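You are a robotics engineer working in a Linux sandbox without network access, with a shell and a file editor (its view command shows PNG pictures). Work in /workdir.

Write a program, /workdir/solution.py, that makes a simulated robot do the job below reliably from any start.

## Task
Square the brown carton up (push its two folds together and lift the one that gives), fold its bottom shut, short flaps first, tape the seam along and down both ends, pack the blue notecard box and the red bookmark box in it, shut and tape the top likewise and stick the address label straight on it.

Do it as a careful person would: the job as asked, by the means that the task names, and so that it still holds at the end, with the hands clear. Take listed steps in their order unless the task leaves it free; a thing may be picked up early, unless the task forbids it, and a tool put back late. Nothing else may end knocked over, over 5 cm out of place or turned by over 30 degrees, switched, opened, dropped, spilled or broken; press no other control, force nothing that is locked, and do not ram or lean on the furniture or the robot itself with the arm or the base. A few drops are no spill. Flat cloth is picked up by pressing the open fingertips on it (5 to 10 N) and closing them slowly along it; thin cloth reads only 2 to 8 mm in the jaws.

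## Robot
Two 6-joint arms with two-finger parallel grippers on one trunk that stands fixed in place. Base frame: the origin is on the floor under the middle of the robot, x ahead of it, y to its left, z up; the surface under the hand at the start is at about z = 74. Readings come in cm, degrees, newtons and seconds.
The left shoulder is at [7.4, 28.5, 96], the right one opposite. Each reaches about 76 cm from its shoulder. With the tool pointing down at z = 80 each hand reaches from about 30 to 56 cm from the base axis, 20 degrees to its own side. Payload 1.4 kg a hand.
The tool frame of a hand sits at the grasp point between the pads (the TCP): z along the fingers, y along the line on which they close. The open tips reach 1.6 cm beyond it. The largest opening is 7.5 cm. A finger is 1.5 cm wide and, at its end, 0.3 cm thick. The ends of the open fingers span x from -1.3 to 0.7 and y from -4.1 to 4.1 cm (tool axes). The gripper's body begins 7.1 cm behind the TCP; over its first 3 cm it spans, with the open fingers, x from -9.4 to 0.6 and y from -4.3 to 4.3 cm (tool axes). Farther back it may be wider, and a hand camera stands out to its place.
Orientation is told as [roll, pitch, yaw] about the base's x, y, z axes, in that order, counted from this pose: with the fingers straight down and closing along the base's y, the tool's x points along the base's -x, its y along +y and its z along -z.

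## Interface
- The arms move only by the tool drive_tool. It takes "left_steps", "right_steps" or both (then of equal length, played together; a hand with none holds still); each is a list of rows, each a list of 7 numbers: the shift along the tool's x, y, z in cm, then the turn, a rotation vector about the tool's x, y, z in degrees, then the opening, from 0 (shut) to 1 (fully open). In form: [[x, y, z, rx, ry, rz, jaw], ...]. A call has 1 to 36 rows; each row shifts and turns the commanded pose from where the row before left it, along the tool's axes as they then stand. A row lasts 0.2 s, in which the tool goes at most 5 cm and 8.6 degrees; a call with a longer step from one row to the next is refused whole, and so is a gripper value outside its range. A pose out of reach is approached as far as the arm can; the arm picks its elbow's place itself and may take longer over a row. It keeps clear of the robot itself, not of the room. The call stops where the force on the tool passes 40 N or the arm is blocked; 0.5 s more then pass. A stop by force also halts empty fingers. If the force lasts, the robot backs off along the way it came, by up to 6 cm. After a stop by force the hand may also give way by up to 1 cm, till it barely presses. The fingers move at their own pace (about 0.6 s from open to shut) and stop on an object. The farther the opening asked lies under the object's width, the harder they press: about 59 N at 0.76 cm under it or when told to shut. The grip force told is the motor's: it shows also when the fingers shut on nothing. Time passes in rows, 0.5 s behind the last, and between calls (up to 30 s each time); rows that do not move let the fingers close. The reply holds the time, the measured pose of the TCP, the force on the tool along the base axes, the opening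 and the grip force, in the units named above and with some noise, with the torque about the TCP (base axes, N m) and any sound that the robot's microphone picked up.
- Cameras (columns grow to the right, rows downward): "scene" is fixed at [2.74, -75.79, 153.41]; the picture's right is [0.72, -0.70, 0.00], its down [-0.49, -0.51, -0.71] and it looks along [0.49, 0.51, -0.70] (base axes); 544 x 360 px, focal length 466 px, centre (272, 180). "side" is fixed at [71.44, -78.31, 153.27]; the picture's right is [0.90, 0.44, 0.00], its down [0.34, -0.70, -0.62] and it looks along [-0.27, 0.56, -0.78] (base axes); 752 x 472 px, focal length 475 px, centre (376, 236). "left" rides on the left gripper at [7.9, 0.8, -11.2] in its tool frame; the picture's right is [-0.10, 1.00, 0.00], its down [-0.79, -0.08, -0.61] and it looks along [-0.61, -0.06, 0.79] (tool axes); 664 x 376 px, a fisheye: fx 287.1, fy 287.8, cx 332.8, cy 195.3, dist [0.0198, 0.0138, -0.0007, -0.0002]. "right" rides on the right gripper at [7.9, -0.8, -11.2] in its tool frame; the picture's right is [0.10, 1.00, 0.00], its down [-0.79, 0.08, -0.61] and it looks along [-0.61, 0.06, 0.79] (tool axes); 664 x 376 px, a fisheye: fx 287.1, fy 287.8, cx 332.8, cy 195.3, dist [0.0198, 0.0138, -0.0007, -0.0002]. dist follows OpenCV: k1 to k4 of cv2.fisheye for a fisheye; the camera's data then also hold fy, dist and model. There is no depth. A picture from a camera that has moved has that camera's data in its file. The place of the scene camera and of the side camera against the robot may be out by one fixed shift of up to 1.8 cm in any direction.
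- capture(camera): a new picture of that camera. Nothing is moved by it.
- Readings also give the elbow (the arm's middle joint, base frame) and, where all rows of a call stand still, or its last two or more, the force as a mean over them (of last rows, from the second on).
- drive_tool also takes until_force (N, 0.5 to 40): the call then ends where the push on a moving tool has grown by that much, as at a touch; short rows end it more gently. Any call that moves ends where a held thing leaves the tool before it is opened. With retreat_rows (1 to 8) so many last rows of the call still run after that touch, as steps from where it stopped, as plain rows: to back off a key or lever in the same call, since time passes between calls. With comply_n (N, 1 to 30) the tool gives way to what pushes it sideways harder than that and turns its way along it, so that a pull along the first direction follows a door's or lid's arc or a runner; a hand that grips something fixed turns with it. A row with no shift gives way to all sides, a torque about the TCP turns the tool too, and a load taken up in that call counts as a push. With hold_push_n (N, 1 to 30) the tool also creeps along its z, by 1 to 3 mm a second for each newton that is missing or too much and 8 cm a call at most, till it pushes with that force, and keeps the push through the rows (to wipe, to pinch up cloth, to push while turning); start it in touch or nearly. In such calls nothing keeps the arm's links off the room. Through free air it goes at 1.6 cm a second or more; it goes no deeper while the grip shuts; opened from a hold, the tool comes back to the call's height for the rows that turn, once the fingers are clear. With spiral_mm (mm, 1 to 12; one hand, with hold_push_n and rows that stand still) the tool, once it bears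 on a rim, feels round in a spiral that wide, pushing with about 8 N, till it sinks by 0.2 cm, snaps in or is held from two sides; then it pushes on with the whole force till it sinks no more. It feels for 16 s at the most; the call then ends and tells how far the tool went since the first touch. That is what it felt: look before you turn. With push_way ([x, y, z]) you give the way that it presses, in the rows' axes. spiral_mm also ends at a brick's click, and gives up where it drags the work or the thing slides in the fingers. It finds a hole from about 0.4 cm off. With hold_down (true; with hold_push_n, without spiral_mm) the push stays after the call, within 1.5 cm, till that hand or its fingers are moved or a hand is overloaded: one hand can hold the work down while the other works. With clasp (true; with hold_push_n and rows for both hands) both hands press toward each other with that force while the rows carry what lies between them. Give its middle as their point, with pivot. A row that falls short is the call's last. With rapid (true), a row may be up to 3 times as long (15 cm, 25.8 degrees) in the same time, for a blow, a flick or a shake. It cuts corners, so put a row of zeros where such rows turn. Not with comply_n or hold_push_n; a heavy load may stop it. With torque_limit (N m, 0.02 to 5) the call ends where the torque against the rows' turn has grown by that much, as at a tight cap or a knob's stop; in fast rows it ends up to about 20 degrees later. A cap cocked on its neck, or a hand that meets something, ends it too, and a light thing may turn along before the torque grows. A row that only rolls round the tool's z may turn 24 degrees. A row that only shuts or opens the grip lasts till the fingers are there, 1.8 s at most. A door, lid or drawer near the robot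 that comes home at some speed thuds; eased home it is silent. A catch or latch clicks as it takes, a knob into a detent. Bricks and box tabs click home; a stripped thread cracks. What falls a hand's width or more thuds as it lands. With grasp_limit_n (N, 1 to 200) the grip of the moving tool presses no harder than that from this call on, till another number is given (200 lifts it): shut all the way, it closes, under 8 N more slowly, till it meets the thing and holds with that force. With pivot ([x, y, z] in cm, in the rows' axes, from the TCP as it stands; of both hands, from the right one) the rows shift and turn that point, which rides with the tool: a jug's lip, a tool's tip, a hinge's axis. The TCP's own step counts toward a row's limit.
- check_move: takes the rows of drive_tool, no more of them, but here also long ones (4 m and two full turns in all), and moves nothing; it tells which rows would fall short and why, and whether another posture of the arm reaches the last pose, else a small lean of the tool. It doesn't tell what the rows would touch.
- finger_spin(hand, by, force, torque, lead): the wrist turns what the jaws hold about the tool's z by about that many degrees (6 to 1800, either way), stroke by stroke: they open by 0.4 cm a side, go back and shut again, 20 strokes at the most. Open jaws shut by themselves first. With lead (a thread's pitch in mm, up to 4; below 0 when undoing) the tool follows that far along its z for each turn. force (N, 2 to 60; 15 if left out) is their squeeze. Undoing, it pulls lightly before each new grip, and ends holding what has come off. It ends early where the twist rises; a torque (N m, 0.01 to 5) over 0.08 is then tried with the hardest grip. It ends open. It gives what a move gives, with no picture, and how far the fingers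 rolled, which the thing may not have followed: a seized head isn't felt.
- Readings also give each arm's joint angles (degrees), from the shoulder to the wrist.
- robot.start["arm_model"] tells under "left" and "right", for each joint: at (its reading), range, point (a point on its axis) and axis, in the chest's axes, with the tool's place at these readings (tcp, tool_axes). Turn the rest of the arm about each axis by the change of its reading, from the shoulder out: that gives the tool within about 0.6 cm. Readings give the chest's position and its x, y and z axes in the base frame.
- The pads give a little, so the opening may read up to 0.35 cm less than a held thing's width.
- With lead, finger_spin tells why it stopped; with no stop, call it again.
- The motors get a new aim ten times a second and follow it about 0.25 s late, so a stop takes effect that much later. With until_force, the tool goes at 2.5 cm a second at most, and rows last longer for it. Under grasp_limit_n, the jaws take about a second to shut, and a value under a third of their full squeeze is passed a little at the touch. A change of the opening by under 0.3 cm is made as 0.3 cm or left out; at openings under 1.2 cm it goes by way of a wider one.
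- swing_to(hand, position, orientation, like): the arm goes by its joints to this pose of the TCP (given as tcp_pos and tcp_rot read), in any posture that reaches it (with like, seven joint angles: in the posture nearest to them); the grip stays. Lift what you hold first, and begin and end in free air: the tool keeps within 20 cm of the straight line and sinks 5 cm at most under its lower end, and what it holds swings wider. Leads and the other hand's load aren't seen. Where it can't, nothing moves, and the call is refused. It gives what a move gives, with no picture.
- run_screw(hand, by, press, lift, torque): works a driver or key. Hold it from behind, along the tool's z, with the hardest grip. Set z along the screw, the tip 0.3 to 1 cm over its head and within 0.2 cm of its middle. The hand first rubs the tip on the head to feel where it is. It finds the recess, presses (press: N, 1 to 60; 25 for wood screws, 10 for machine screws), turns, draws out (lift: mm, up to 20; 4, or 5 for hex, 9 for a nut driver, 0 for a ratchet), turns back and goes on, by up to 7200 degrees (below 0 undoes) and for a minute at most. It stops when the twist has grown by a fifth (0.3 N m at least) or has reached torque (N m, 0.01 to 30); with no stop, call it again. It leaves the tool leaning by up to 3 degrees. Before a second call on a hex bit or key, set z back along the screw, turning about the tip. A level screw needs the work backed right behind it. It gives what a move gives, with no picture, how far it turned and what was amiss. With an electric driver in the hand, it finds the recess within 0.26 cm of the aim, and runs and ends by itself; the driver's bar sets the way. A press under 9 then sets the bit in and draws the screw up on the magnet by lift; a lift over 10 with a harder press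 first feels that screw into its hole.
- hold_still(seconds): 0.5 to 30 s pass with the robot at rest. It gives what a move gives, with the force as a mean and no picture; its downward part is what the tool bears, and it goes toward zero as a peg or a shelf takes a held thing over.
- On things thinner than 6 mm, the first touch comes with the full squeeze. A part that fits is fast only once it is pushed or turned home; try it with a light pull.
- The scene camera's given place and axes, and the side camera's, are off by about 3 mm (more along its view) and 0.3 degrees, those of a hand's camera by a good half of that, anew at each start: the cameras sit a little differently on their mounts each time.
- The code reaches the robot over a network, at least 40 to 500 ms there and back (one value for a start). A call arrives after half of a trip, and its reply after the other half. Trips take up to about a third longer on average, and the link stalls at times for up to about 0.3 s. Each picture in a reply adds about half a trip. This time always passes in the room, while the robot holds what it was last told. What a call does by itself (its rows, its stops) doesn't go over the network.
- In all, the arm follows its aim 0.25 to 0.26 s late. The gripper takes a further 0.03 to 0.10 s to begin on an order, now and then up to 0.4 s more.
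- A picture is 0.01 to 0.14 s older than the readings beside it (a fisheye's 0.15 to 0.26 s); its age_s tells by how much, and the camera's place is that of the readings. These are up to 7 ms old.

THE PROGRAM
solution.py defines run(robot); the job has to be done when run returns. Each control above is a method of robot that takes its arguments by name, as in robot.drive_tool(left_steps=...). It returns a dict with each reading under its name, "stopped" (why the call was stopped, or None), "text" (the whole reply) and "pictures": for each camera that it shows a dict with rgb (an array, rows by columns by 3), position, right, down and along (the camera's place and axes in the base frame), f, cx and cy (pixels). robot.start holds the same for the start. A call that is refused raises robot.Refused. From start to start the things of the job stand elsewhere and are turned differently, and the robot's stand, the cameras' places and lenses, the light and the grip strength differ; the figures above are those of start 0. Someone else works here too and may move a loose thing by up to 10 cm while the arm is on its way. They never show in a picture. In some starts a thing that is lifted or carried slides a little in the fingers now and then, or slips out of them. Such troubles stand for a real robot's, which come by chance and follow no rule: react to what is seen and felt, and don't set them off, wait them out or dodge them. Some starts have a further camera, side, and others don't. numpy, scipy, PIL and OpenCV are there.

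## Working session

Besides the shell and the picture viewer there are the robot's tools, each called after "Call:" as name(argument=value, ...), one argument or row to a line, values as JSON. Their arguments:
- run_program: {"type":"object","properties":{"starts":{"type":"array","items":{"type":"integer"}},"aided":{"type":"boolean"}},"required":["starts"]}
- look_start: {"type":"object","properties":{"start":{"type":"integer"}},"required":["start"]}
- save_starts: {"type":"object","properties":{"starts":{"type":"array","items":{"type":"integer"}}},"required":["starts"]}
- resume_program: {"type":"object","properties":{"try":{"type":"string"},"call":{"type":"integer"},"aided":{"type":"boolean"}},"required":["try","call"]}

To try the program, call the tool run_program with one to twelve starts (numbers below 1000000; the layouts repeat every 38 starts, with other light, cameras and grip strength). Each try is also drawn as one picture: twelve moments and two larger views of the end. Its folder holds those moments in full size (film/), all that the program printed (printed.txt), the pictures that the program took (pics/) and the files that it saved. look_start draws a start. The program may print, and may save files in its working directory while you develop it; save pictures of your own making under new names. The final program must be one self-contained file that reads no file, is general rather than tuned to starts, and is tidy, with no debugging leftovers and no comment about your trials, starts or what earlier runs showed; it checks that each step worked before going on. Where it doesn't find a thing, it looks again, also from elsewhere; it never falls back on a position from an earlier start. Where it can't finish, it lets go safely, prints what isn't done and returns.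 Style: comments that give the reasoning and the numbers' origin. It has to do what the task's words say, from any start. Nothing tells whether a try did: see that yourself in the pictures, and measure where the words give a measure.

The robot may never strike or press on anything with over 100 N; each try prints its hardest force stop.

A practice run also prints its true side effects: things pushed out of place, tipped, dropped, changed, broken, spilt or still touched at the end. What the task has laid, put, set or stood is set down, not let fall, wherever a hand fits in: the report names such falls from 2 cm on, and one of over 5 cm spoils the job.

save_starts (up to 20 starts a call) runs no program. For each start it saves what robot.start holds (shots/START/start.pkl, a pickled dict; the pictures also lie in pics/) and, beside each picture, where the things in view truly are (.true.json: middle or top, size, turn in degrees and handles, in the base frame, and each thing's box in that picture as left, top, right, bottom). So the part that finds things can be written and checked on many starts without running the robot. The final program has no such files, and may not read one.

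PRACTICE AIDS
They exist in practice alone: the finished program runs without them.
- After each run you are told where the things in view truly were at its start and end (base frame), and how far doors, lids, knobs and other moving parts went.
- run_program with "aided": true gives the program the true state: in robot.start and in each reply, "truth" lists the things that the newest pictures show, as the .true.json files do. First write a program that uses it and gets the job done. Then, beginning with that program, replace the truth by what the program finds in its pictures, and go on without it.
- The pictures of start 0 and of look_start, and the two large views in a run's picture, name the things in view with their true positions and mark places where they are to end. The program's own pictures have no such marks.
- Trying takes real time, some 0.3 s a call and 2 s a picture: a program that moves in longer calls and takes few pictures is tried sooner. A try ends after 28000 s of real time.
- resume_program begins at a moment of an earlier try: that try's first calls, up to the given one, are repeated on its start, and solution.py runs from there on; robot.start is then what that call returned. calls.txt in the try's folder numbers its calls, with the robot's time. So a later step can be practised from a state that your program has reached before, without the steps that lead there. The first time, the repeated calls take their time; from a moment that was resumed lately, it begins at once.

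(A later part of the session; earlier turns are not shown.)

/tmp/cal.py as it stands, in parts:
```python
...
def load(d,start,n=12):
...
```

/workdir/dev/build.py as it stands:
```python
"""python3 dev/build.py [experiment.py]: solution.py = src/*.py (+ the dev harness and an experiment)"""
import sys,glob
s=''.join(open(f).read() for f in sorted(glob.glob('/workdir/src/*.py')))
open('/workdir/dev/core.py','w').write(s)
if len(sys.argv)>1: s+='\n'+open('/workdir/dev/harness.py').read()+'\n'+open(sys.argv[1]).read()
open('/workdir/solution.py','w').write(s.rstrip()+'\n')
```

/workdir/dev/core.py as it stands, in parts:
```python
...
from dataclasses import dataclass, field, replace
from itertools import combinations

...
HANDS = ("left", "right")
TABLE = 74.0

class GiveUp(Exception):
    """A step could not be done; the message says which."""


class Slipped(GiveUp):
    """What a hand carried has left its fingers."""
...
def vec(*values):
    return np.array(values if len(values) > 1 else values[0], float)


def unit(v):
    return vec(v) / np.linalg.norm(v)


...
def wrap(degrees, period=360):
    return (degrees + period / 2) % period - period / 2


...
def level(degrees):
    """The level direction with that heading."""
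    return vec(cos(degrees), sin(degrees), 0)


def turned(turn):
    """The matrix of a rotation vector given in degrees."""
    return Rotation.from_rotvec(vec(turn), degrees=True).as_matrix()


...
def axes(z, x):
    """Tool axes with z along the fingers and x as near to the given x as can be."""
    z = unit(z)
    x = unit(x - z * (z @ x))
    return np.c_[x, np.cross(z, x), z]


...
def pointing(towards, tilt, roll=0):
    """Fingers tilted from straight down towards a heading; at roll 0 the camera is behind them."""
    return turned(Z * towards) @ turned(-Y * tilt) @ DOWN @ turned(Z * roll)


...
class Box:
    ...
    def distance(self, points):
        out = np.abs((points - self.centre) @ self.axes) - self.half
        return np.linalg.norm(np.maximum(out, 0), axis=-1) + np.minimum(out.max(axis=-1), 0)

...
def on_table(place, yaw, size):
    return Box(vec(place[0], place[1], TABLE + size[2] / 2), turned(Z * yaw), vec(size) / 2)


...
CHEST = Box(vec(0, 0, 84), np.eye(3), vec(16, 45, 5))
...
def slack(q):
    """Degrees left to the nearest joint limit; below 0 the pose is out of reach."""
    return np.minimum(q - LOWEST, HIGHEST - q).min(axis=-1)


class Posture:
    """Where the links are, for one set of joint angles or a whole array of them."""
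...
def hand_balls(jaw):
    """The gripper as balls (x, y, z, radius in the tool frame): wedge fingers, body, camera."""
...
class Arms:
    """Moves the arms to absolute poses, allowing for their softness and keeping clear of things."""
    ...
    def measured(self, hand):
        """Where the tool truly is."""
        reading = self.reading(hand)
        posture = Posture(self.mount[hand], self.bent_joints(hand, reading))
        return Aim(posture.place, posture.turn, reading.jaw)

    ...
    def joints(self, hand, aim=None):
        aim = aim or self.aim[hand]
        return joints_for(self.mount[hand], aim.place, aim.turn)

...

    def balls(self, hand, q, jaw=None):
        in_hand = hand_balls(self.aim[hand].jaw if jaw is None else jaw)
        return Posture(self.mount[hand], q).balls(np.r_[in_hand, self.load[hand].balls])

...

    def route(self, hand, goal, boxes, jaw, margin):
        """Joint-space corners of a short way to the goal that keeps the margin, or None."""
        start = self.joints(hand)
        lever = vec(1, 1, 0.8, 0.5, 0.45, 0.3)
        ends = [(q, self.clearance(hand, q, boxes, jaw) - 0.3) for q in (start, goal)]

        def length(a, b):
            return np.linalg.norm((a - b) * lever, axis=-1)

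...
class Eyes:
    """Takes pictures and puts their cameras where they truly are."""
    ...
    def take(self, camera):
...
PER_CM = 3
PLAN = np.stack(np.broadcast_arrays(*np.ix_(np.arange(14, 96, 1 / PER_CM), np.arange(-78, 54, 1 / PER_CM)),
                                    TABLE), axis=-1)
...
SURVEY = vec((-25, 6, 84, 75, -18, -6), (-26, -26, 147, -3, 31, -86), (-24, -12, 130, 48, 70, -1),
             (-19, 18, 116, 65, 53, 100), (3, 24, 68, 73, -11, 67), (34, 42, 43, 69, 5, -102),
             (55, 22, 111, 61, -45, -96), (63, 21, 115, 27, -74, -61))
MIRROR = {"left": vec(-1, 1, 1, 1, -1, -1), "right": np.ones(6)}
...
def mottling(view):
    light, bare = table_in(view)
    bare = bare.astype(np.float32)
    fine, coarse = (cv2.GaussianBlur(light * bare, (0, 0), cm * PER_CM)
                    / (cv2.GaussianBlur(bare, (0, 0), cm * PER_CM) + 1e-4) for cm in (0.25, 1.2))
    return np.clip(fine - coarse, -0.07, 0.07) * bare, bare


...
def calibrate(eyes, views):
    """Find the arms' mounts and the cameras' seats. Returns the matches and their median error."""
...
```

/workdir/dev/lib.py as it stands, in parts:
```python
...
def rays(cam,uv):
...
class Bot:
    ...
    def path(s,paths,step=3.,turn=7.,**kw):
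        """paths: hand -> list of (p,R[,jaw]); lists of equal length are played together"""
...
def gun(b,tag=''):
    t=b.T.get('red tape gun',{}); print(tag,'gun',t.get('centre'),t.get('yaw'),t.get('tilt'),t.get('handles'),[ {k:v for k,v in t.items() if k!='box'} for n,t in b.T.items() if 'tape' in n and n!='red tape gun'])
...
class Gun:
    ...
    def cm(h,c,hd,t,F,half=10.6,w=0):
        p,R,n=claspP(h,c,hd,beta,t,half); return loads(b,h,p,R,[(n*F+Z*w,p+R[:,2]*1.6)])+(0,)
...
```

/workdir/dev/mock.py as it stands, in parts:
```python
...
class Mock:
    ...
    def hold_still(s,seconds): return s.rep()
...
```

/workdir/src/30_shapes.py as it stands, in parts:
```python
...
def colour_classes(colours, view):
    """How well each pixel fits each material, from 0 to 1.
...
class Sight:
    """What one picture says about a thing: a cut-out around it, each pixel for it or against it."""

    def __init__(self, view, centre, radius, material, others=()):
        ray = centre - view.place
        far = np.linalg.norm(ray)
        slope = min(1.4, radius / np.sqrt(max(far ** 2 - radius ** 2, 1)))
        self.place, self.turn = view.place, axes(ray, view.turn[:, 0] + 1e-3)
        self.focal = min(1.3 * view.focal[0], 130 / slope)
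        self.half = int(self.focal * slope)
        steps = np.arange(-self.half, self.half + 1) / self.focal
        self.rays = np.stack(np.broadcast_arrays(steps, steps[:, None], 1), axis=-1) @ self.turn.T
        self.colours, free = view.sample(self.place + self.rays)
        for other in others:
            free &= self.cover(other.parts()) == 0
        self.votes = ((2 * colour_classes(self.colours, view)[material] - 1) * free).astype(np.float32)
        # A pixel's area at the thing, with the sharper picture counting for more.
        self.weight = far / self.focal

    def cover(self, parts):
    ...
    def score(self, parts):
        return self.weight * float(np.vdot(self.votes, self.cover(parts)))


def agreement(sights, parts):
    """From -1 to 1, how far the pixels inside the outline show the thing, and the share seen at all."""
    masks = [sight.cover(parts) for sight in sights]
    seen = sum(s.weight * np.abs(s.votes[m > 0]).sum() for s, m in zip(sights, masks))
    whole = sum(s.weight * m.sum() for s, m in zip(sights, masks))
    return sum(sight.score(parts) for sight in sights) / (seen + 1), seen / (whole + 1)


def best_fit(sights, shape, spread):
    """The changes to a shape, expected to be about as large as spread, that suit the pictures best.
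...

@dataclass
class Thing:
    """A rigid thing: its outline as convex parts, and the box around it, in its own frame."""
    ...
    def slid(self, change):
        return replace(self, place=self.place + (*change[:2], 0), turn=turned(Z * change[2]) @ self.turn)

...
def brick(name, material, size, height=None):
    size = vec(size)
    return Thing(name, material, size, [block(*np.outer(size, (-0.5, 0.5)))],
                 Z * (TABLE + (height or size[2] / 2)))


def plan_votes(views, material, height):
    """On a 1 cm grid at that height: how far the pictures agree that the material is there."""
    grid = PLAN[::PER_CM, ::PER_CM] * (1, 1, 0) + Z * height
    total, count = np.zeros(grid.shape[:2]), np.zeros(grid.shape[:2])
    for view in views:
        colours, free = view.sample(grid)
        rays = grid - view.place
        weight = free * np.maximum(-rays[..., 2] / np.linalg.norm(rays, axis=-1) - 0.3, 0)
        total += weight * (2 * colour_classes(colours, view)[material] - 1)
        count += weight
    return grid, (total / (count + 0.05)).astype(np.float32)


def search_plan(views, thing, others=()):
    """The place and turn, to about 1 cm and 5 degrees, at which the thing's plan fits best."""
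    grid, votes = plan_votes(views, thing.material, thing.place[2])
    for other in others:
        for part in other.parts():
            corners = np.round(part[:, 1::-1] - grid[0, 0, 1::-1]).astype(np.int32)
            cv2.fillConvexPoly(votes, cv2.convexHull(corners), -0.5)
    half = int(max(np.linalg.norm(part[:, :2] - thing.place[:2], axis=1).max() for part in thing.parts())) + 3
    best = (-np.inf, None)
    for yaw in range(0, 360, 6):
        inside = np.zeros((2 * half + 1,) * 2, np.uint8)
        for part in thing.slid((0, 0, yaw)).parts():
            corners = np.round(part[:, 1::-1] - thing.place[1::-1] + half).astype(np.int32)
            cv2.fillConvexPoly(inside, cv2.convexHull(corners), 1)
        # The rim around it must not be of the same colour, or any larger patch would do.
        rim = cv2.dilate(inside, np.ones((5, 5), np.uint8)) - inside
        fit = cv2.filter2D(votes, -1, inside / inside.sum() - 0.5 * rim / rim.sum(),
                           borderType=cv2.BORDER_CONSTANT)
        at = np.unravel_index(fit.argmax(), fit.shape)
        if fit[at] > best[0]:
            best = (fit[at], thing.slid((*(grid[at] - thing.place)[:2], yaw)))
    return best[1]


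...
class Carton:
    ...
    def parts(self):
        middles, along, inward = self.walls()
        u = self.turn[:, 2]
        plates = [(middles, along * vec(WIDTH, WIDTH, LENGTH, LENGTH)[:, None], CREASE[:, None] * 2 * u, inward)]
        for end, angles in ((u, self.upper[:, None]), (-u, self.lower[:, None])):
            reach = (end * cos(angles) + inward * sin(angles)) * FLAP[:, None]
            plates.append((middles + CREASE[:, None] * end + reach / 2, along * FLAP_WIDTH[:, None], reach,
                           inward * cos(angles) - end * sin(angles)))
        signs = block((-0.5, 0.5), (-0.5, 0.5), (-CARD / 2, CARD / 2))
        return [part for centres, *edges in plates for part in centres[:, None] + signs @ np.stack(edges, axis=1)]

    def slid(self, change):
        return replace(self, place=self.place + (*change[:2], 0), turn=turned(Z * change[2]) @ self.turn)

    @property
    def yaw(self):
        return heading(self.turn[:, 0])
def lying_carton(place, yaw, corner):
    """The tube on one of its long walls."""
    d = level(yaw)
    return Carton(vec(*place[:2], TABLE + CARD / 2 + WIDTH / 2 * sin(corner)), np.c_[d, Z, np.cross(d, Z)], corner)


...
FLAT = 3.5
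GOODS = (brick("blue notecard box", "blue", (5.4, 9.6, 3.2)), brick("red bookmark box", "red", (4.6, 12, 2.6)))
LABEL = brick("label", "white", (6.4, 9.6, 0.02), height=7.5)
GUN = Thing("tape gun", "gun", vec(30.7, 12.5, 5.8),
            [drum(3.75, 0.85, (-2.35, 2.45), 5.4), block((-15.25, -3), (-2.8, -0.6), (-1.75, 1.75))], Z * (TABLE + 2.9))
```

```bash
cd /workdir; for r in 018 019; do echo "#### $r"; sed -n '/^def run/,$p' runs/${r}_*/solution.py | cut -c1-260; done; for r in 17 19 21; do ./lg $r | cut -c1-215 | sed 's/de\[[^]]*\]//g; s/lbf.*btf=[^ ]*//' | paste - - | cut -c1-260 | tail -n 16; echo; done
```

```text
#### 018
def run(robot):
    quiet(); b=Bot(robot); b.cmd=[c for r,c in replies(17)][-1]; b.jaw={'left':0,'right':.13}
    c=A(b.T['brown carton']['centre']); c[2]=0; yaw=b.T['brown carton']['yaw']; v=rot(Z,yaw)@X
    RL=tool(yaw,33,-90); RR=tool(yaw+160,35,90)
    PL=c-v*10.5+Z*74.3; H2=c+v*10.5+Z*74.35
    arc=lambda t,r=14.4,o=0: H2+r*(v*np.cos(np.radians(t))+Z*np.sin(np.radians(t)))+o*(v*np.sin(np.radians(t))-Z*np.cos(np.radians(t)))
    pl=tip(PL,RL)
    def step(t,F,r=14.4,o=0,R=RR):
        b.path({'left':[loaded(b,'left',pl,RL,v*max(F,2)-Z*2)],'right':[loaded(b,'right',tip(arc(t,r,o)-Z*.5,R),R,-v*F)]},step=0.8,turn=3); sh(b,str(t)); cart(b)
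    step(18,7); step(26,4); step(34,2); step(42,1,14,.3); step(50,1,13.5,.5)
    b.cap('side')
    RR=tool(yaw+160,50,90)
    step(50,0,13.5,3,RR); robot.hold_still(seconds=2); step(50,0,13.5,4,RR)
    for t in(50,60,70,80,90): step(t,0,12,.5,RR)
    b.cap('side')
    step(90,0,12,5,RR);  robot.hold_still(seconds=2); step(90,0,12,8,RR)
    b.cap('side'); b.cap('scene')
#### 019
def run(robot):
    quiet(); b=Bot(robot); b.cmd=[c for r,c in replies(17)][-1]; b.jaw={'left':0,'right':.13}
    c=A(b.T['brown carton']['centre']); c[2]=0; yaw=b.T['brown carton']['yaw']; v=rot(Z,yaw)@X
    RL=tool(yaw,33,-90); RR=tool(yaw+160,35,90)
    PL=c-v*10.5+Z*74.3; H2=c+v*10.5+Z*74.35
    arc=lambda t,r=14.4,o=0: H2+r*(v*np.cos(np.radians(t))+Z*np.sin(np.radians(t)))+o*(v*np.sin(np.radians(t))-Z*np.cos(np.radians(t)))
    pl=tip(PL,RL)
    def step(t,r=14.4,o=0,R=RR,g=1):
        F=max(2,-A(b.r['right_wrist_force'])@-v)
        b.path({'left':[loaded(b,'left',pl,RL,v*F-Z*2)],'right':[follow(b,'right',tip(arc(t,r,o)-Z*.5-v*.5,R),R,g)]},step=0.8,turn=3); sh(b,str(t)); cart(b)
    for t in(18,26,34,42,50,58,66,74,82,90): step(t,R=tool(yaw+160,35+max(0,t-30)*.4,90))
    b.cap('side'); b.cap('right'); b.cap('left')
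    RR=tool(yaw+160,59,90)
    for o in(1,2,3,4,6): step(90,14,o,RR,.5)
    b.cap('side'); b.cap('scene')
 L tip[30.7 24.9 98.5] e[0.1 -0.1 0.0]  F[0.0 0.4 0.3] w7.5 R tip[47.5 -15.6 75.4] e[0.3 0.1 2.4]  F[-1.1 -0.4 9.6] w7.5 	 L tip[30.7 24.9 98.5] e[0.1 -0.1 0.0]  F[0.9 -0.1 -0.3] w7.5 R tip[46.1 -7.5 75.4] e[1.7 -0.8 2.4]  F[0.1 -3.4 9.7] w7.5 
 rw=2 lw=2 bw=178  [45.3, -1.3, 74.2] -82.0 0	 L tip[43.8 10.8 74.3] e[0.1 0.2 0.5]  F[-0.8 1.7 3.5] w0.0 R tip[49.2 -28.2 74.3] e[0.1 -0.2 0.3]  F[0.4 0.6 0.1] w1.0 
 L tip[43.8 9.3 74.3] e[0.1 0.6 0.3]  F[-0.8 2.2 1.4] w0.0 R tip[48.7 -26.3 73.9] e[0.5 -1.0 0.1]  F[1.7 -3.8 1.0] w0.9 	4 L tip[43.8 9.2 74.3] e[-0.1 1.2 -0.0]  F[-1.2 3.6 2.4] w0.0 R tip[48.5 -26.2 73.9] e[0.7 -1.8 -0.2]  F[-2.8 -3.6 1.2] w0.9 
 rw=2 lw=2 bw=178  [45.3, -1.1, 74.2] -82.0 0	6 L tip[43.8 9.2 74.3] e[-0.2 1.9 -0.3]  F[0.8 6.3 3.1] w0.0 R tip[48.6 -26.1 73.9] e[1.2 -2.5 -0.4]  F[1.2 -7.4 1.6] w0.9 
 rw=2 lw=2 bw=178  [45.3, -1.0, 74.2] -82.0 0	9 L tip[43.7 9.1 74.4] e[-0.4 3.0 -0.9]  F[-1.9 10.1 3.1] w0.0 R tip[48.5 -25.9 73.9] e[1.7 -3.7 -0.9]  F[-2.1 -8.4 0.4] w0.9 
 rw=2 lw=2 bw=178  [45.3, -1.0, 74.2] -82.0 0	12 L tip[43.7 9.0 74.4] e[-0.5 4.0 -1.5]  F[-2.2 12.2 3.8] w0.0 R tip[48.5 -25.8 74.0] e[2.2 -4.8 -1.3]  F[3.2 -12.8 0.6] w0.9 
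 rw=2 lw=2 bw=178  [45.2, -1.0, 74.2] -82.0 0	12 L tip[43.7 9.0 74.4] e[-0.5 4.0 -1.5]  F[-1.5 10.7 3.0] w0.0 R tip[48.5 -25.8 74.8] e[2.0 -5.0 -1.9]  F[1.5 -11.4 -0.6] w0.9 
 rw=2 lw=2 bw=178  [45.3, -1.0, 74.4] -82.0 1	12 L tip[43.7 9.0 74.4] e[-0.5 4.0 -1.5]  F[-1.0 11.5 2.1] w0.0 R tip[48.5 -25.8 75.3] e[1.9 -5.0 -1.9]  F[1.1 -11.5 0.0] w0.9 
 rw=2 lw=2 bw=178  [45.2, -1.0, 74.6] -82.0 2	12 L tip[43.7 9.0 74.4] e[-0.5 4.0 -1.5]  F[-1.5 10.8 2.3] w0.0 R tip[48.7 -25.7 75.9] e[2.1 -5.0 -1.8]  F[3.9 -12.1 0.1] w0.9 
 rw=2 lw=2 bw=178  [45.3, -1.0, 74.8] -82.0 3	14 L tip[43.7 8.9 74.4] e[-0.6 4.6 -2.0]  F[-1.2 13.7 2.8] w0.0 R tip[48.8 -25.4 76.5] e[2.5 -5.4 -1.6]  F[0.9 -12.6 2.0] w0.9 
 rw=12 lw=12 bw=168  [45.3, -1.0, 74.2] -82.0 0	

18 L tip[43.7 9.2 74.4] e[-0.8 4.4 -2.2]  F[-2.4 11.4 2.5] w0.0 R tip[48.8 -24.4 78.9] e[2.9 -5.4 -0.9]  F[-0.6 -13.3 4.1] w0.9 	 rw=22 lw=22 bw=158  [45.4, -0.9, 74.2] -82.0 0
26 L tip[43.7 9.2 74.4] e[-0.8 4.4 -2.3]  F[-1.3 11.8 0.8] w0.0 R tip[48.6 -23.2 81.2] e[3.1 -4.9 0.2]  F[2.2 -13.8 6.3] w0.9 	 rw=32 lw=32 bw=148  [45.4, -0.9, 74.2] -82.0 0
34 L tip[43.7 9.1 74.4] e[-0.8 4.7 -2.5]  F[-2.8 14.1 1.4] w0.0 R tip[48.3 -21.9 82.8] e[3.1 -4.0 1.0]  F[3.8 -14.2 9.1] w0.9 	 rw=42 lw=42 bw=138  [45.4, -0.9, 74.2] -82.0 0
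42 L tip[43.7 9.1 74.4] e[-0.8 4.9 -2.6]  F[-1.8 13.6 2.2] w0.0 R tip[47.8 -19.7 84.6] e[2.8 -2.3 2.0]  F[2.1 -8.9 8.1] w1.0 	 rw=54 lw=54 bw=126  [45.4, -0.9, 74.2] -82.0 0
50 L tip[43.7 9.2 74.4] e[-0.5 3.0 -1.3]  F[0.1 7.5 0.2] w0.0 R tip[47.6 -19.1 85.2] e[2.4 -1.4 2.4]  F[2.9 -7.3 7.2] w1.0 	 rw=58 lw=58 bw=122  [45.3, -1.0, 74.2] -82.0 0
58 L tip[43.7 9.3 74.3] e[-0.4 2.5 -1.0]  F[-2.8 6.9 2.6] w0.0 R tip[47.5 -18.1 85.9] e[2.2 -1.0 2.3]  F[2.3 -6.0 6.9] w1.0 	 rw=63 lw=63 bw=117  [45.3, -1.0, 74.3] -82.0 0
66 L tip[43.7 9.3 74.3] e[-0.3 2.0 -0.6]  F[0.7 5.8 1.7] w0.0 R tip[47.2 -16.2 86.7] e[1.8 -0.5 2.1]  F[3.4 -3.6 6.2] w1.0 	 rw=72 lw=72 bw=108  [45.3, -1.0, 74.3] -82.0 1
74 L tip[43.8 9.3 74.3] e[-0.1 1.2 -0.1]  F[1.5 3.3 1.6] w0.0 R tip[46.8 -14.7 87.2] e[1.3 -0.4 1.7]  F[3.4 -2.4 3.9] w1.0 	 rw=78 lw=78 bw=102  [45.2, -1.1, 74.3] -83.0 1
82 L tip[43.7 9.4 74.3] e[-0.1 0.7 0.1]  F[-0.4 1.1 2.0] w0.0 R tip[46.1 -12.6 87.6] e[0.5 -0.1 1.3]  F[0.5 -2.3 3.8] w1.0 	 rw=86 lw=86 bw=94  [45.2, -1.1, 74.3] -83.0 1
90 L tip[43.8 9.4 74.3] e[0.0 0.5 0.2]  F[1.6 1.1 1.9] w0.0 R tip[46.6 -10.9 87.8] e[0.4 -0.1 0.9]  F[1.2 -1.6 3.6] w1.0 	 rw=92 lw=92 bw=88  [45.2, -1.1, 74.3] -83.0 1
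90 L tip[43.8 9.4 74.3] e[0.0 0.4 0.3]  F[-0.1 2.1 2.2] w0.0 R tip[46.7 -11.8 87.8] e[0.1 0.1 0.4]  F[0.4 -1.1 0.9] w1.0 	 rw=89 lw=89 bw=91  [45.2, -1.1, 74.3] -83.0 1
90 L tip[43.8 9.4 74.3] e[0.0 0.4 0.3]  F[0.4 2.0 2.2] w0.0 R tip[47.0 -13.0 87.7] e[0.0 -0.1 0.1]  F[-1.6 0.8 0.9] w1.0 	 rw=84 lw=84 bw=96  [45.2, -1.1, 74.3] -83.0 1
90 L tip[43.8 9.4 74.3] e[0.0 0.4 0.3]  F[0.6 1.2 1.5] w0.0 R tip[47.1 -13.9 87.8] e[0.0 -0.1 0.0]  F[-0.9 -0.3 -0.7] w1.0 	 rw=80 lw=80 bw=100  [45.2, -1.1, 74.5] -83.0 0
90 L tip[43.8 9.4 74.3] e[0.0 0.4 0.3]  F[0.4 1.1 1.4] w0.0 R tip[47.3 -14.9 87.8] e[0.1 -0.0 0.0]  F[-1.1 -0.6 -0.1] w1.0 	 rw=75 lw=75 bw=105  [45.3, -1.1, 74.5] -83.0 0
90 L tip[43.8 9.4 74.3] e[0.0 0.4 0.3]  F[0.7 1.4 2.2] w0.0 R tip[47.4 -16.8 87.7] e[-0.0 0.1 -0.1]  F[-0.1 -0.2 -0.6] w1.0 	 rw=65 lw=65 bw=115  [45.2, -1.0, 74.7] -83.0 2

 rw=92 lw=92 bw=88  [45.2, -1.1, 74.3] -83.0 1	 L tip[43.8 9.4 74.3] e[0.0 0.5 0.2]  F[0.7 1.0 2.4] w0.0 R tip[46.6 -10.9 87.8] e[0.4 -0.1 0.9]  F[0.6 -1.5 3.5] w1.0 
90 L tip[43.8 9.4 74.3] e[0.0 0.5 0.2]  F[0.7 1.8 1.2] w0.0 R tip[46.2 -11.4 87.9] e[0.5 0.3 1.5]  F[0.8 -1.6 2.7] w1.0 	 rw=92 lw=92 bw=88  [45.2, -1.1, 74.3] -83.0 1
100 L tip[42.6 16.8 89.9] e[-0.1 0.1 -0.2]  F[0.3 -0.4 -0.6] w0.0 R tip[45.8 -8.9 87.8] e[0.4 0.4 1.5]  F[0.7 -0.7 3.5] w1.0 	 rw=101 lw=101 bw=79  [45.2, -1.1, 74.2] -83.0 0
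110 L tip[42.6 16.8 89.9] e[-0.1 0.1 -0.2]  F[1.6 -0.1 -0.1] w0.0 R tip[45.4 -6.4 87.2] e[0.4 0.6 1.5]  F[-2.0 -1.0 1.9] w1.0 	 rw=112 lw=112 bw=68  [45.2, -1.1, 74.2] -83.0 0
120 L tip[42.6 16.8 89.9] e[-0.1 0.1 -0.2]  F[0.2 0.2 0.4] w0.0 R tip[45.1 -4.1 86.3] e[0.2 0.4 1.2]  F[-1.5 -0.5 3.1] w1.0 	 rw=122 lw=122 bw=58  [45.2, -1.1, 74.2] -83.0 0
130 L tip[42.6 16.8 90.0] e[-0.1 0.1 -0.2]  F[0.5 0.2 -0.7] w0.0 R tip[44.8 -2.2 85.1] e[0.1 0.2 1.0]  F[-1.4 -1.2 1.1] w1.0 	 rw=131 lw=131 bw=49  [45.2, -1.1, 74.2] -83.0 0
140 L tip[42.6 16.8 90.0] e[-0.1 0.1 -0.2]  F[-0.3 -0.7 0.0] w0.0 R tip[45.1 -0.5 84.3] e[0.6 0.1 2.0]  F[-0.6 -2.9 4.1] w1.0 	 rw=135 lw=135 bw=45  [45.5, -0.4, 74.2] -82.0 0
130 L tip[42.6 16.8 90.0] e[-0.1 0.1 -0.2]  F[-0.1 0.5 -0.6] w0.0 R tip[45.0 -1.7 84.9] e[-0.1 0.2 -0.1]  F[-2.2 -2.0 0.0] w1.0 	 rw=132 lw=132 bw=48  [45.5, -0.4, 74.2] -82.0 0
120 L tip[42.7 16.8 90.0] e[-0.1 0.1 -0.1]  F[0.4 -0.6 -0.3] w0.0 R tip[45.4 -3.8 86.6] e[-0.0 -0.0 -0.2]  F[0.0 0.2 -0.6] w1.0 	 rw=121 lw=121 bw=59  [45.5, -0.3, 74.2] -82.0 0
110 L tip[42.7 16.8 90.0] e[-0.1 0.1 -0.1]  F[0.1 0.2 0.2] w0.0 R tip[45.7 -5.9 87.5] e[-0.1 0.0 -0.3]  F[0.3 -0.2 -0.3] w1.0 	 rw=111 lw=111 bw=69  [45.5, -0.3, 74.2] -82.0 0
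100 L tip[42.7 16.8 90.0] e[-0.1 0.1 -0.1]  F[0.9 -0.3 -0.6] w0.0 R tip[45.9 -8.3 88.1] e[-0.1 0.0 -0.4]  F[-0.1 0.2 -1.6] w1.0 	 rw=102 lw=102 bw=78  [45.5, -0.3, 74.2] -82.0 0
 rw=85 lw=85 bw=95  [45.5, -0.3, 74.2] -82.0 0	
```

```bash
cd /workdir; python3 - <<'E'
import re
p='src/00_head.py'; s=open(p).read()
s=s.replace('from itertools import combinations','from itertools import combinations, product')
s=s.replace('''class GiveUp(Exception):
    """A step could not be done; the message says which."""


class Slipped(GiveUp):''','''class Failed(Exception):
    """A step did not work; the message says what was missing."""


class Slipped(Failed):''')
open(p,'w').write(s)
p='src/10_arm.py'; s=open(p).read()
s=s.replace('GiveUp','Failed')
a=s.index('    def balls(self, hand, q, jaw=None):'); b=s.index('    def route(')
s=s[:a]+'''    def balls(self, hand, q, jaw=None, load=None):
        in_hand = hand_balls(self.aim[hand].jaw if jaw is None else jaw)
        return Posture(self.mount[hand], q).balls(np.r_[in_hand, (load or self.load[hand]).balls])

    def clearance(self, hand, q, boxes, jaw=None):
        """The least gap between that arm, at joint angles q, and the boxes, the chest and its twin."""
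        balls, other = self.balls(hand, q, jaw), other_than(hand)
        return np.minimum(gap_to(balls, boxes), gap_between(balls, self.balls(other, self.joints(other))))

    def ease(self, boxes, touched=(), loads=None, **ways):
        """The room in cm that the ways would leave, counting 4 degrees to a joint's limit as 1 cm.

        The fingers and their load may meet the touched boxes.
        """
        room, balls = np.inf, []
        for hand, way in ways.items():
            way = way if isinstance(way, list) else [way]
            q = vec([self.joints(hand, aim) for aim in way])
            room = min(room, slack(q).min() / 4)
            if room < 0:
                return room
            centres, radii = self.balls(hand, q, max(aim.jaw or 0 for aim in way), (loads or {}).get(hand))
            balls.append((centres, radii))
            room = min(room, gap_to(balls[-1], boxes).min(),
                       gap_to((centres[:, :ABOVE_FINGERS], radii[:ABOVE_FINGERS]), touched).min())
        return min(room, gap_between(*balls).min()) if len(balls) == 2 else room

'''+s[b:]
s=s.replace('''@dataclass
class Aim:''','''# So many of an arm's balls come before those of the fingers.
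ABOVE_FINGERS = 24


def gap_to(balls, boxes):
    centres, radii = balls
    # The first two balls, next to the shoulder, always lie close to the chest.
    gaps = [(CHEST.distance(centres[..., 2:, :]) - radii[2:]).min(axis=-1)]
    return np.min(gaps + [(box.distance(centres) - radii).min(axis=-1) for box in boxes], axis=0)


def gap_between(first, second):
    apart = np.linalg.norm(first[0][..., None, :] - second[0][..., None, :, :], axis=-1)
    return (apart - first[1][:, None] - second[1]).min(axis=(-1, -2))


def other_than(hand):
    return HANDS[hand == "left"]


@dataclass
class Aim:''')
open(p,'w').write(s)
p='src/30_shapes.py'; s=open(p).read()
s=s.replace('def __init__(self, view, centre, radius, material, others=()):','def __init__(self, view, centre, radius, material, table, others=()):')
s=s.replace('''        self.votes = ((2 * colour_classes(self.colours, view)[material] - 1) * free).astype(np.float32)
''','''        votes = 2 * colour_classes(self.colours, view)[material] - 1
        # Beyond the table the room may have any colour, so there a match proves nothing.
        behind = self.place + self.rays * (TABLE - self.place[2]) / np.minimum(self.rays[..., 2:], -1e-3)
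        votes = np.where(table.distance(behind) < 0.1, votes, np.minimum(votes, 0))
        self.votes = (votes * free).astype(np.float32)
''')
s=s.replace('''def plan_votes(views, material, height):''','''def plan_votes(views, material, height, table):''')
s=s.replace('''    return grid, (total / (count + 0.05)).astype(np.float32)''','''    votes = (total / (count + 0.05)).astype(np.float32)
    return grid, np.where(table.distance(PLAN[::PER_CM, ::PER_CM]) < 0.1, votes, np.minimum(votes, 0))''')
s=s.replace('def search_plan(views, thing, others=()):','def search_plan(views, thing, table, others=()):').replace('plan_votes(views, thing.material, thing.place[2])','plan_votes(views, thing.material, thing.place[2], table)')
s=s.replace('''        return [part for centres, *edges in plates for part in centres[:, None] + signs @ np.stack(edges, axis=1)]
''','''        return [part for centres, *edges in plates for part in centres[:, None] + signs @ np.stack(edges, axis=1)]

    def box(self):
        corners = (np.concatenate(self.parts()) - self.place) @ self.turn
        low, high = corners.min(axis=0), corners.max(axis=0)
        return Box(self.place + self.turn @ (low + high) / 2, self.turn, (high - low) / 2)
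''')
s=s.replace('''LABEL = brick("label", "white", (6.4, 9.6, 0.02), height=7.5)
''','''LABEL = brick("label", "white", (6.4, 9.6, 0.02), height=7.5)
FEEDER = brick("label feeder", None, (12, 11.8, 7.5))
# The leaflet leans back on a stand; its white lower margin is what is looked for.
LEAFLET_FOOT = brick("leaflet", "white", (1.5, 42, 1.5))
''')
open(p,'w').write(s)
E
cat > src/40_room.py <<'E'


# ---------------------------------------------------------------- the workplace

def table_top(views):
    """The table as a box: only at its height do all pictures show the same mottling."""
    patterns, bare = vec([mottling(view) for view in views]).swapaxes(0, 1)
    squares = (patterns ** 2).sum(axis=0)
    shared, whole = (cv2.blur(a, (7, 7)) for a in (patterns.sum(axis=0) ** 2 - squares,
                                                   squares * (bare.sum(axis=0) - 1)))
    alike = shared > 0.6 * whole + 1e-4
    rows, columns = (np.flatnonzero(alike.sum(axis=k) > 12 * PER_CM) for k in (1, 0))
    low, high = PLAN[rows[0], columns[0]] - 10 * Z, PLAN[rows[-1], columns[-1]]
    return Box((low + high) / 2, np.eye(3), (high - low) / 2)


def leaflet_at(foot):
    """The sheet rises 26.5 cm over 19.3 cm; the wedge under it is taken to be full."""
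    turn = turned(Z * wrap(foot.yaw, 180)) @ turned(Y * -54)
    sheet = brick("leaflet", None, (33, 43, 12))
    return replace(sheet, place=foot.place + turn @ vec(15.5, 0, -6), turn=turn)


def feeder_under(label):
    """The label sticks out of its feeder towards the robot."""
    yaw = wrap(label.yaw + 90, 180)
    return FEEDER.slid((*(label.place + 3.5 * level(yaw))[:2], yaw))


def choose(what, candidates, rate, ample=2.0):
    """The first candidate that leaves ample room, or else the one that leaves the most."""
    best, most = None, -0.5
    for candidate in candidates:
        room = rate(candidate)
        if room >= ample:
            return candidate
        if room > most:
            best, most = candidate, room
    check(best is not None, f"there is no room to {what}")
    return best


def check(condition, complaint):
    if not condition:
        raise Failed(complaint)


def apart(first, second):
    """The gap between two boxes along the axis that parts them best; below 0 they overlap."""
    ways = np.c_[first.axes, second.axes].T
    reach = sum(np.abs(ways @ box.axes) @ box.half for box in (first, second))
    return (np.abs(ways @ (first.centre - second.centre)) - reach).max()


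# Out of the other arm's way, with the hand high beside the trunk.
REST = vec(-50, -20, 125, 75, 0, 0)
# In the tool's frame: the middle of the part of the picture that the fingers leave free.
GAZE = unit((-0.25, 0, 0.97))


class Work:
    """The robot with all that it has found out about the table and the things on it."""

    def __init__(self, robot):
        self.robot = robot
        self.arms = Arms(robot)
        self.eyes = Eyes(robot, self.arms)
        self.table = None
        self.things = {}
        # Each thing's place when first taken, and the grip on the gun.
        self.homes, self.gun_grip = {}, None

    @property
    def carton(self):
        return self.things["carton"]

    @property
    def edge(self):
        return self.table.centre[0] - self.table.half[0]

    def note(self, thing):
        self.things[thing.name] = thing
        return thing

    def boxes(self, *without):
        """What the arms keep clear of. A wall may stand behind the table and at its right end."""
        if self.table is None:
            # Until it has been seen: anything up to 9 cm tall on the table, 32 cm out of reach.
            return [on_table((60, 0), 0, (84, 240, 9)), on_table((85, 0), 0, (36, 240, 32))]
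        walls = [Box(self.table.centre + way * (self.table.half + 22), np.eye(3), 200 - 180 * np.abs(way))
                 for way in (X, -Y)]
        things = [thing.box() for name, thing in self.things.items() if name not in without]
        return walls + things + [self.table] * ("table" not in without)

    def ease(self, *touched, loads=None, **ways):
        """The room that the ways leave; the fingers may meet the table and the things named."""
        near = [self.table] + [self.things[name].box() for name in touched if name in self.things]
        return self.arms.ease(self.boxes("table", *touched), near, loads, **ways)

    def gap_round(self, thing, *without):
        """The gap that the thing would keep from the others."""
        box = thing.box()
        return min(apart(box, other) for other in self.boxes("table", thing.name, *without))

    def over_table(self, points):
        """How far the points lie inside the table's outline."""
        return (self.table.half - np.abs(vec(points) - self.table.centre))[..., :2].min()

    def travel(self, *without, **aims):
        """Bring the hands to their aims, one after the other, clearing the way where needed."""
        def gap(hand):
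            return self.arms.clearance(hand, self.arms.joints(hand, aims[hand]), [], aims[hand].jaw)

        for hand in sorted(aims, key=gap, reverse=True):
            other = other_than(hand)
            arrived = other in aims and np.allclose(self.arms.aim[other].place, aims[other].place, atol=0.1)
            if gap(hand) < 4 and not arrived and not self.arms.aim[other].force.any():
                self.rest(other)
            self.arms.travel(hand, aims[hand], self.boxes(*without))

    def rest(self, *hands):
        for hand in hands:
            posture = Posture(self.arms.mount[hand], REST * MIRROR[hand])
            self.arms.travel(hand, Aim(posture.place, posture.turn), self.boxes())

    def picture(self, *cameras):
        # A hand's picture is up to 0.26 s old, so the arms have to be at rest before it.
        self.arms.reply = self.robot.hold_still(seconds=0.5)
        return [self.eyes.take(camera) for camera in cameras]

    def outlooks(self, hand, point, distance):
        """Poses from which the hand's camera sees the point, those near the present one first."""
        camera, aims = self.eyes.seat[hand][0], []
        for towards, tilt, roll in product(range(-90, 91, 30), (20, 40), (0, -50, 50)):
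            turn = pointing(towards + (-30 if hand == "left" else 30), tilt, roll) @ axes(GAZE, X).T
            aims.append(Aim(point - turn @ (distance * GAZE + camera), turn))
        now = self.arms.joints(hand)
        return sorted(aims, key=lambda aim: np.linalg.norm(self.arms.joints(hand, aim) - now))

    def look_at(self, hand, point, distance):
        """Take the hand to where its camera has a free view of the point, and take a picture."""
        other = other_than(hand)
        twin, radii = self.arms.balls(other, self.arms.joints(other))

        def rate(aim):
            line = np.linspace(aim.place + aim.turn @ self.eyes.seat[hand][0], point, 8)[:6]
            free = (np.linalg.norm(line[:, None] - twin, axis=-1) - radii).min() - 3
            return min(free, self.arms.ease(self.boxes(), **{hand: aim, other: self.arms.aim[other]}))

        self.travel(**{hand: choose("look", self.outlooks(hand, point, distance), rate, ample=4)})
        return self.picture(hand)

    def sights(self, thing, views):
        """The best few sights of the thing, where it is thought to be."""
        box = thing.box()
        others = [other for name, other in self.things.items()
                  if name != thing.name and (thing.name, name) != (LABEL.name, FEEDER.name)]
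        sights = [Sight(view, box.centre, np.linalg.norm(box.half) + 3, thing.material, self.table, others)
                  for view in views if (box.centre - view.place) @ view.turn[:, 2] > 0]
        parts = thing.parts()
        return sorted(sights, key=lambda s: -s.weight * np.abs(s.votes * s.cover(parts)).sum())[:5]

    def fit(self, thing, views, shape=None, spread=(1, 1, 5)):
        """The thing as the pictures show it, or None if it is not about where it was thought."""
        sights = self.sights(thing, views)
        thing = best_fit(sights, shape or thing.slid, vec(spread))
        match, seen = agreement(sights, thing.parts())
        return thing if match > 0.4 and seen > 0.15 else None

    def search(self, thing, views):
        """Look for the thing all over the table."""
        others = [other for name, other in self.things.items() if name not in (thing.name, FEEDER.name)]
        return self.fit(search_plan(views, thing, self.table, others), views)

    def sweep(self, postures=SURVEY):
        """Pictures of the whole table from both hands and the fixed cameras."""
        views = []
        for hand in HANDS:
            self.rest(other_than(hand))
            for q in postures * MIRROR[hand]:
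                if self.table is None or self.arms.clearance(hand, q, self.boxes()) > 3:
                    posture = Posture(self.arms.mount[hand], q)
                    self.arms.travel(hand, Aim(posture.place, posture.turn, 0), self.boxes())
                    views += self.picture(hand)
        self.rest(hand)
        return views + self.picture(*self.eyes.fixed)

    def find(self, thing, views):
        """The thing where it now is: near its known place, else anywhere in these or new pictures."""
        found = self.fit(thing, views) or self.search(thing, self.sweep())
        check(found, f"the {thing.name} is not to be seen")
        return self.note(found)


def survey(work):
    """Calibrate the arms and cameras, and find the table and all things on it."""
    views = work.sweep()
    matches, error = calibrate(work.eyes, views)
    # A good fit has over a thousand matches that agree to about 0.03 of a pixel's angle times 100.
    check(matches > 300 and error < 0.1, "the arms could not be calibrated on the table's pattern")
    for hand in HANDS:
        work.arms.aim[hand] = work.arms.measured(hand)
    work.table = table_top(views)
    work.things = {}
    foot = work.search(LEAFLET_FOOT, views)
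    if foot:
        work.note(leaflet_at(foot))
    for thing in (GUN, *GOODS, LABEL, lying_carton((0, 0), 0, FLAT)):
        found = work.search(thing, views) or work.search(thing, work.sweep())
        check(found, f"the {thing.name} is not to be seen")
        work.note(found)
    work.note(feeder_under(work.things[LABEL.name]))
    # End for end the flat carton has the same outline but for the slits between its flaps.
    sights = work.sights(work.carton, views)
    work.note(max((best_fit(sights, work.carton.slid((0, 0, turn)).slid, vec(0.5, 0.5, 2)) for turn in (0, 180)),
                  key=lambda carton: sum(sight.score(carton.parts()) for sight in sights)))
E
python3 dev/build.py; cat > /tmp/v2.py <<'E'
import sys,time; sys.path.insert(0,'/workdir/dev')
from data import *
import core
for d in sorted(glob.glob('runs/054_*')):
    T,V,e=survey(d); t0=time.time()
    w=Work.__new__(Work); w.arms=e.arms; w.eyes=e; w.table=None; w.sweep=lambda:V; core.calibrate=lambda *a:(1000,.02)
    core.survey(w)
    b=w.table; print(d,'table',(b.centre-b.half)[:2],(b.centre+b.half)[:2],'true edge',T['red tape gun']['centre'][0]-20.5,round(time.time()-t0,1))
    o=''
    for n,tn in(('leaflet','carton leaflet'),('tape gun','red tape gun'),('blue notecard box',)*2,('red bookmark box',)*2,('label','address label'),('label feeder',)*2,('carton','brown carton')):
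        if n not in w.things: o+=f' {n} MISSING'; continue
        t=T[tn]; c=vec(t['centre'])+(7.2*level(t['yaw']) if n=='carton' else 0); f=w.things[n]
        o+=f" {n[:4]}{(f.place-c)[:2].round(1)}{wrap(f.yaw-t['yaw']+(180 if n=='carton' else 0),360 if n in('carton','tape gun') else 90):.0f}"
    print(o)
E
python3 /tmp/v2.py
```

```text
runs/054_start10 table [ 29.33 -78.  ] [95.67 41.67] true edge 29.0 3.8
 leaf[6.7 0.1]-0 tape[ 0.9 -0. ]-0 blue[1.  0.1]1 red [1.  0.1]-0 labe[0.9 0.1]-0 labe[0.9 0.1]-0 cart[ 0.9 -0. ]-0
runs/054_start14 table [ 28. -78.] [95.67 41.67] true edge 29.0 3.5
 leaf[ 5.3 -0.2]-0 tape[-0.5  0.2]-0 blue[-0.4  0.3]-1 red [-0.4  0.3]-0 labe[-0.5  0.2]1 labe[-0.5  0.2]1 cart[-0.6  0.2]-1
runs/054_start18 table [ 29. -78.] [95.67 46.33] true edge 29.0 3.7
 leaf[6.1 0.3]0 tape[ 0.4 -0.2]0 blue[ 0.4 -0.1]-0 red [ 0.4 -0.2]-1 labe[ 0.2 -0.1]1 labe[ 0.3 -0.2]1 cart[ 0.3 -0.2]0
runs/054_start20 table [ 28.33 -78.  ] [95.67 36.33] true edge 29.0 3.5
 leaf[ 5.6 -1. ]0 tape[-0.3 -0.1]-0 blue[-0.2 -0.1]1 red [-0.3 -0.2]-1 labe[-0.3 -0.1]-0 labe[-0.3 -0.2]-0 cart[-0.3 -0.2]-0
runs/054_start37 table [ 19. -78.] [89.   46.67] true edge 19.0 3.8
 leaf[5.9 1. ]0 tape[0.5 0.1]0 blue[0.3 0. ]1 red [0.1 0.2]-1 labe[0.1 0.2]-0 labe[0.2 0.2]-0 cart[ 0.3 -0. ]0
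runs/054_start5 table [ 28.67 -78.  ] [95.67 46.33] true edge 29.0 3.7
 leaf[5.8 0.4]-0 tape[ 0. -0.]0 blue[ 0.  -0.3]-0 red [ 0.  -0.1]-1 labe[-0.  -0.2]0 labe[-0.  -0.1]0 cart[-0.  -0.1]-0
```

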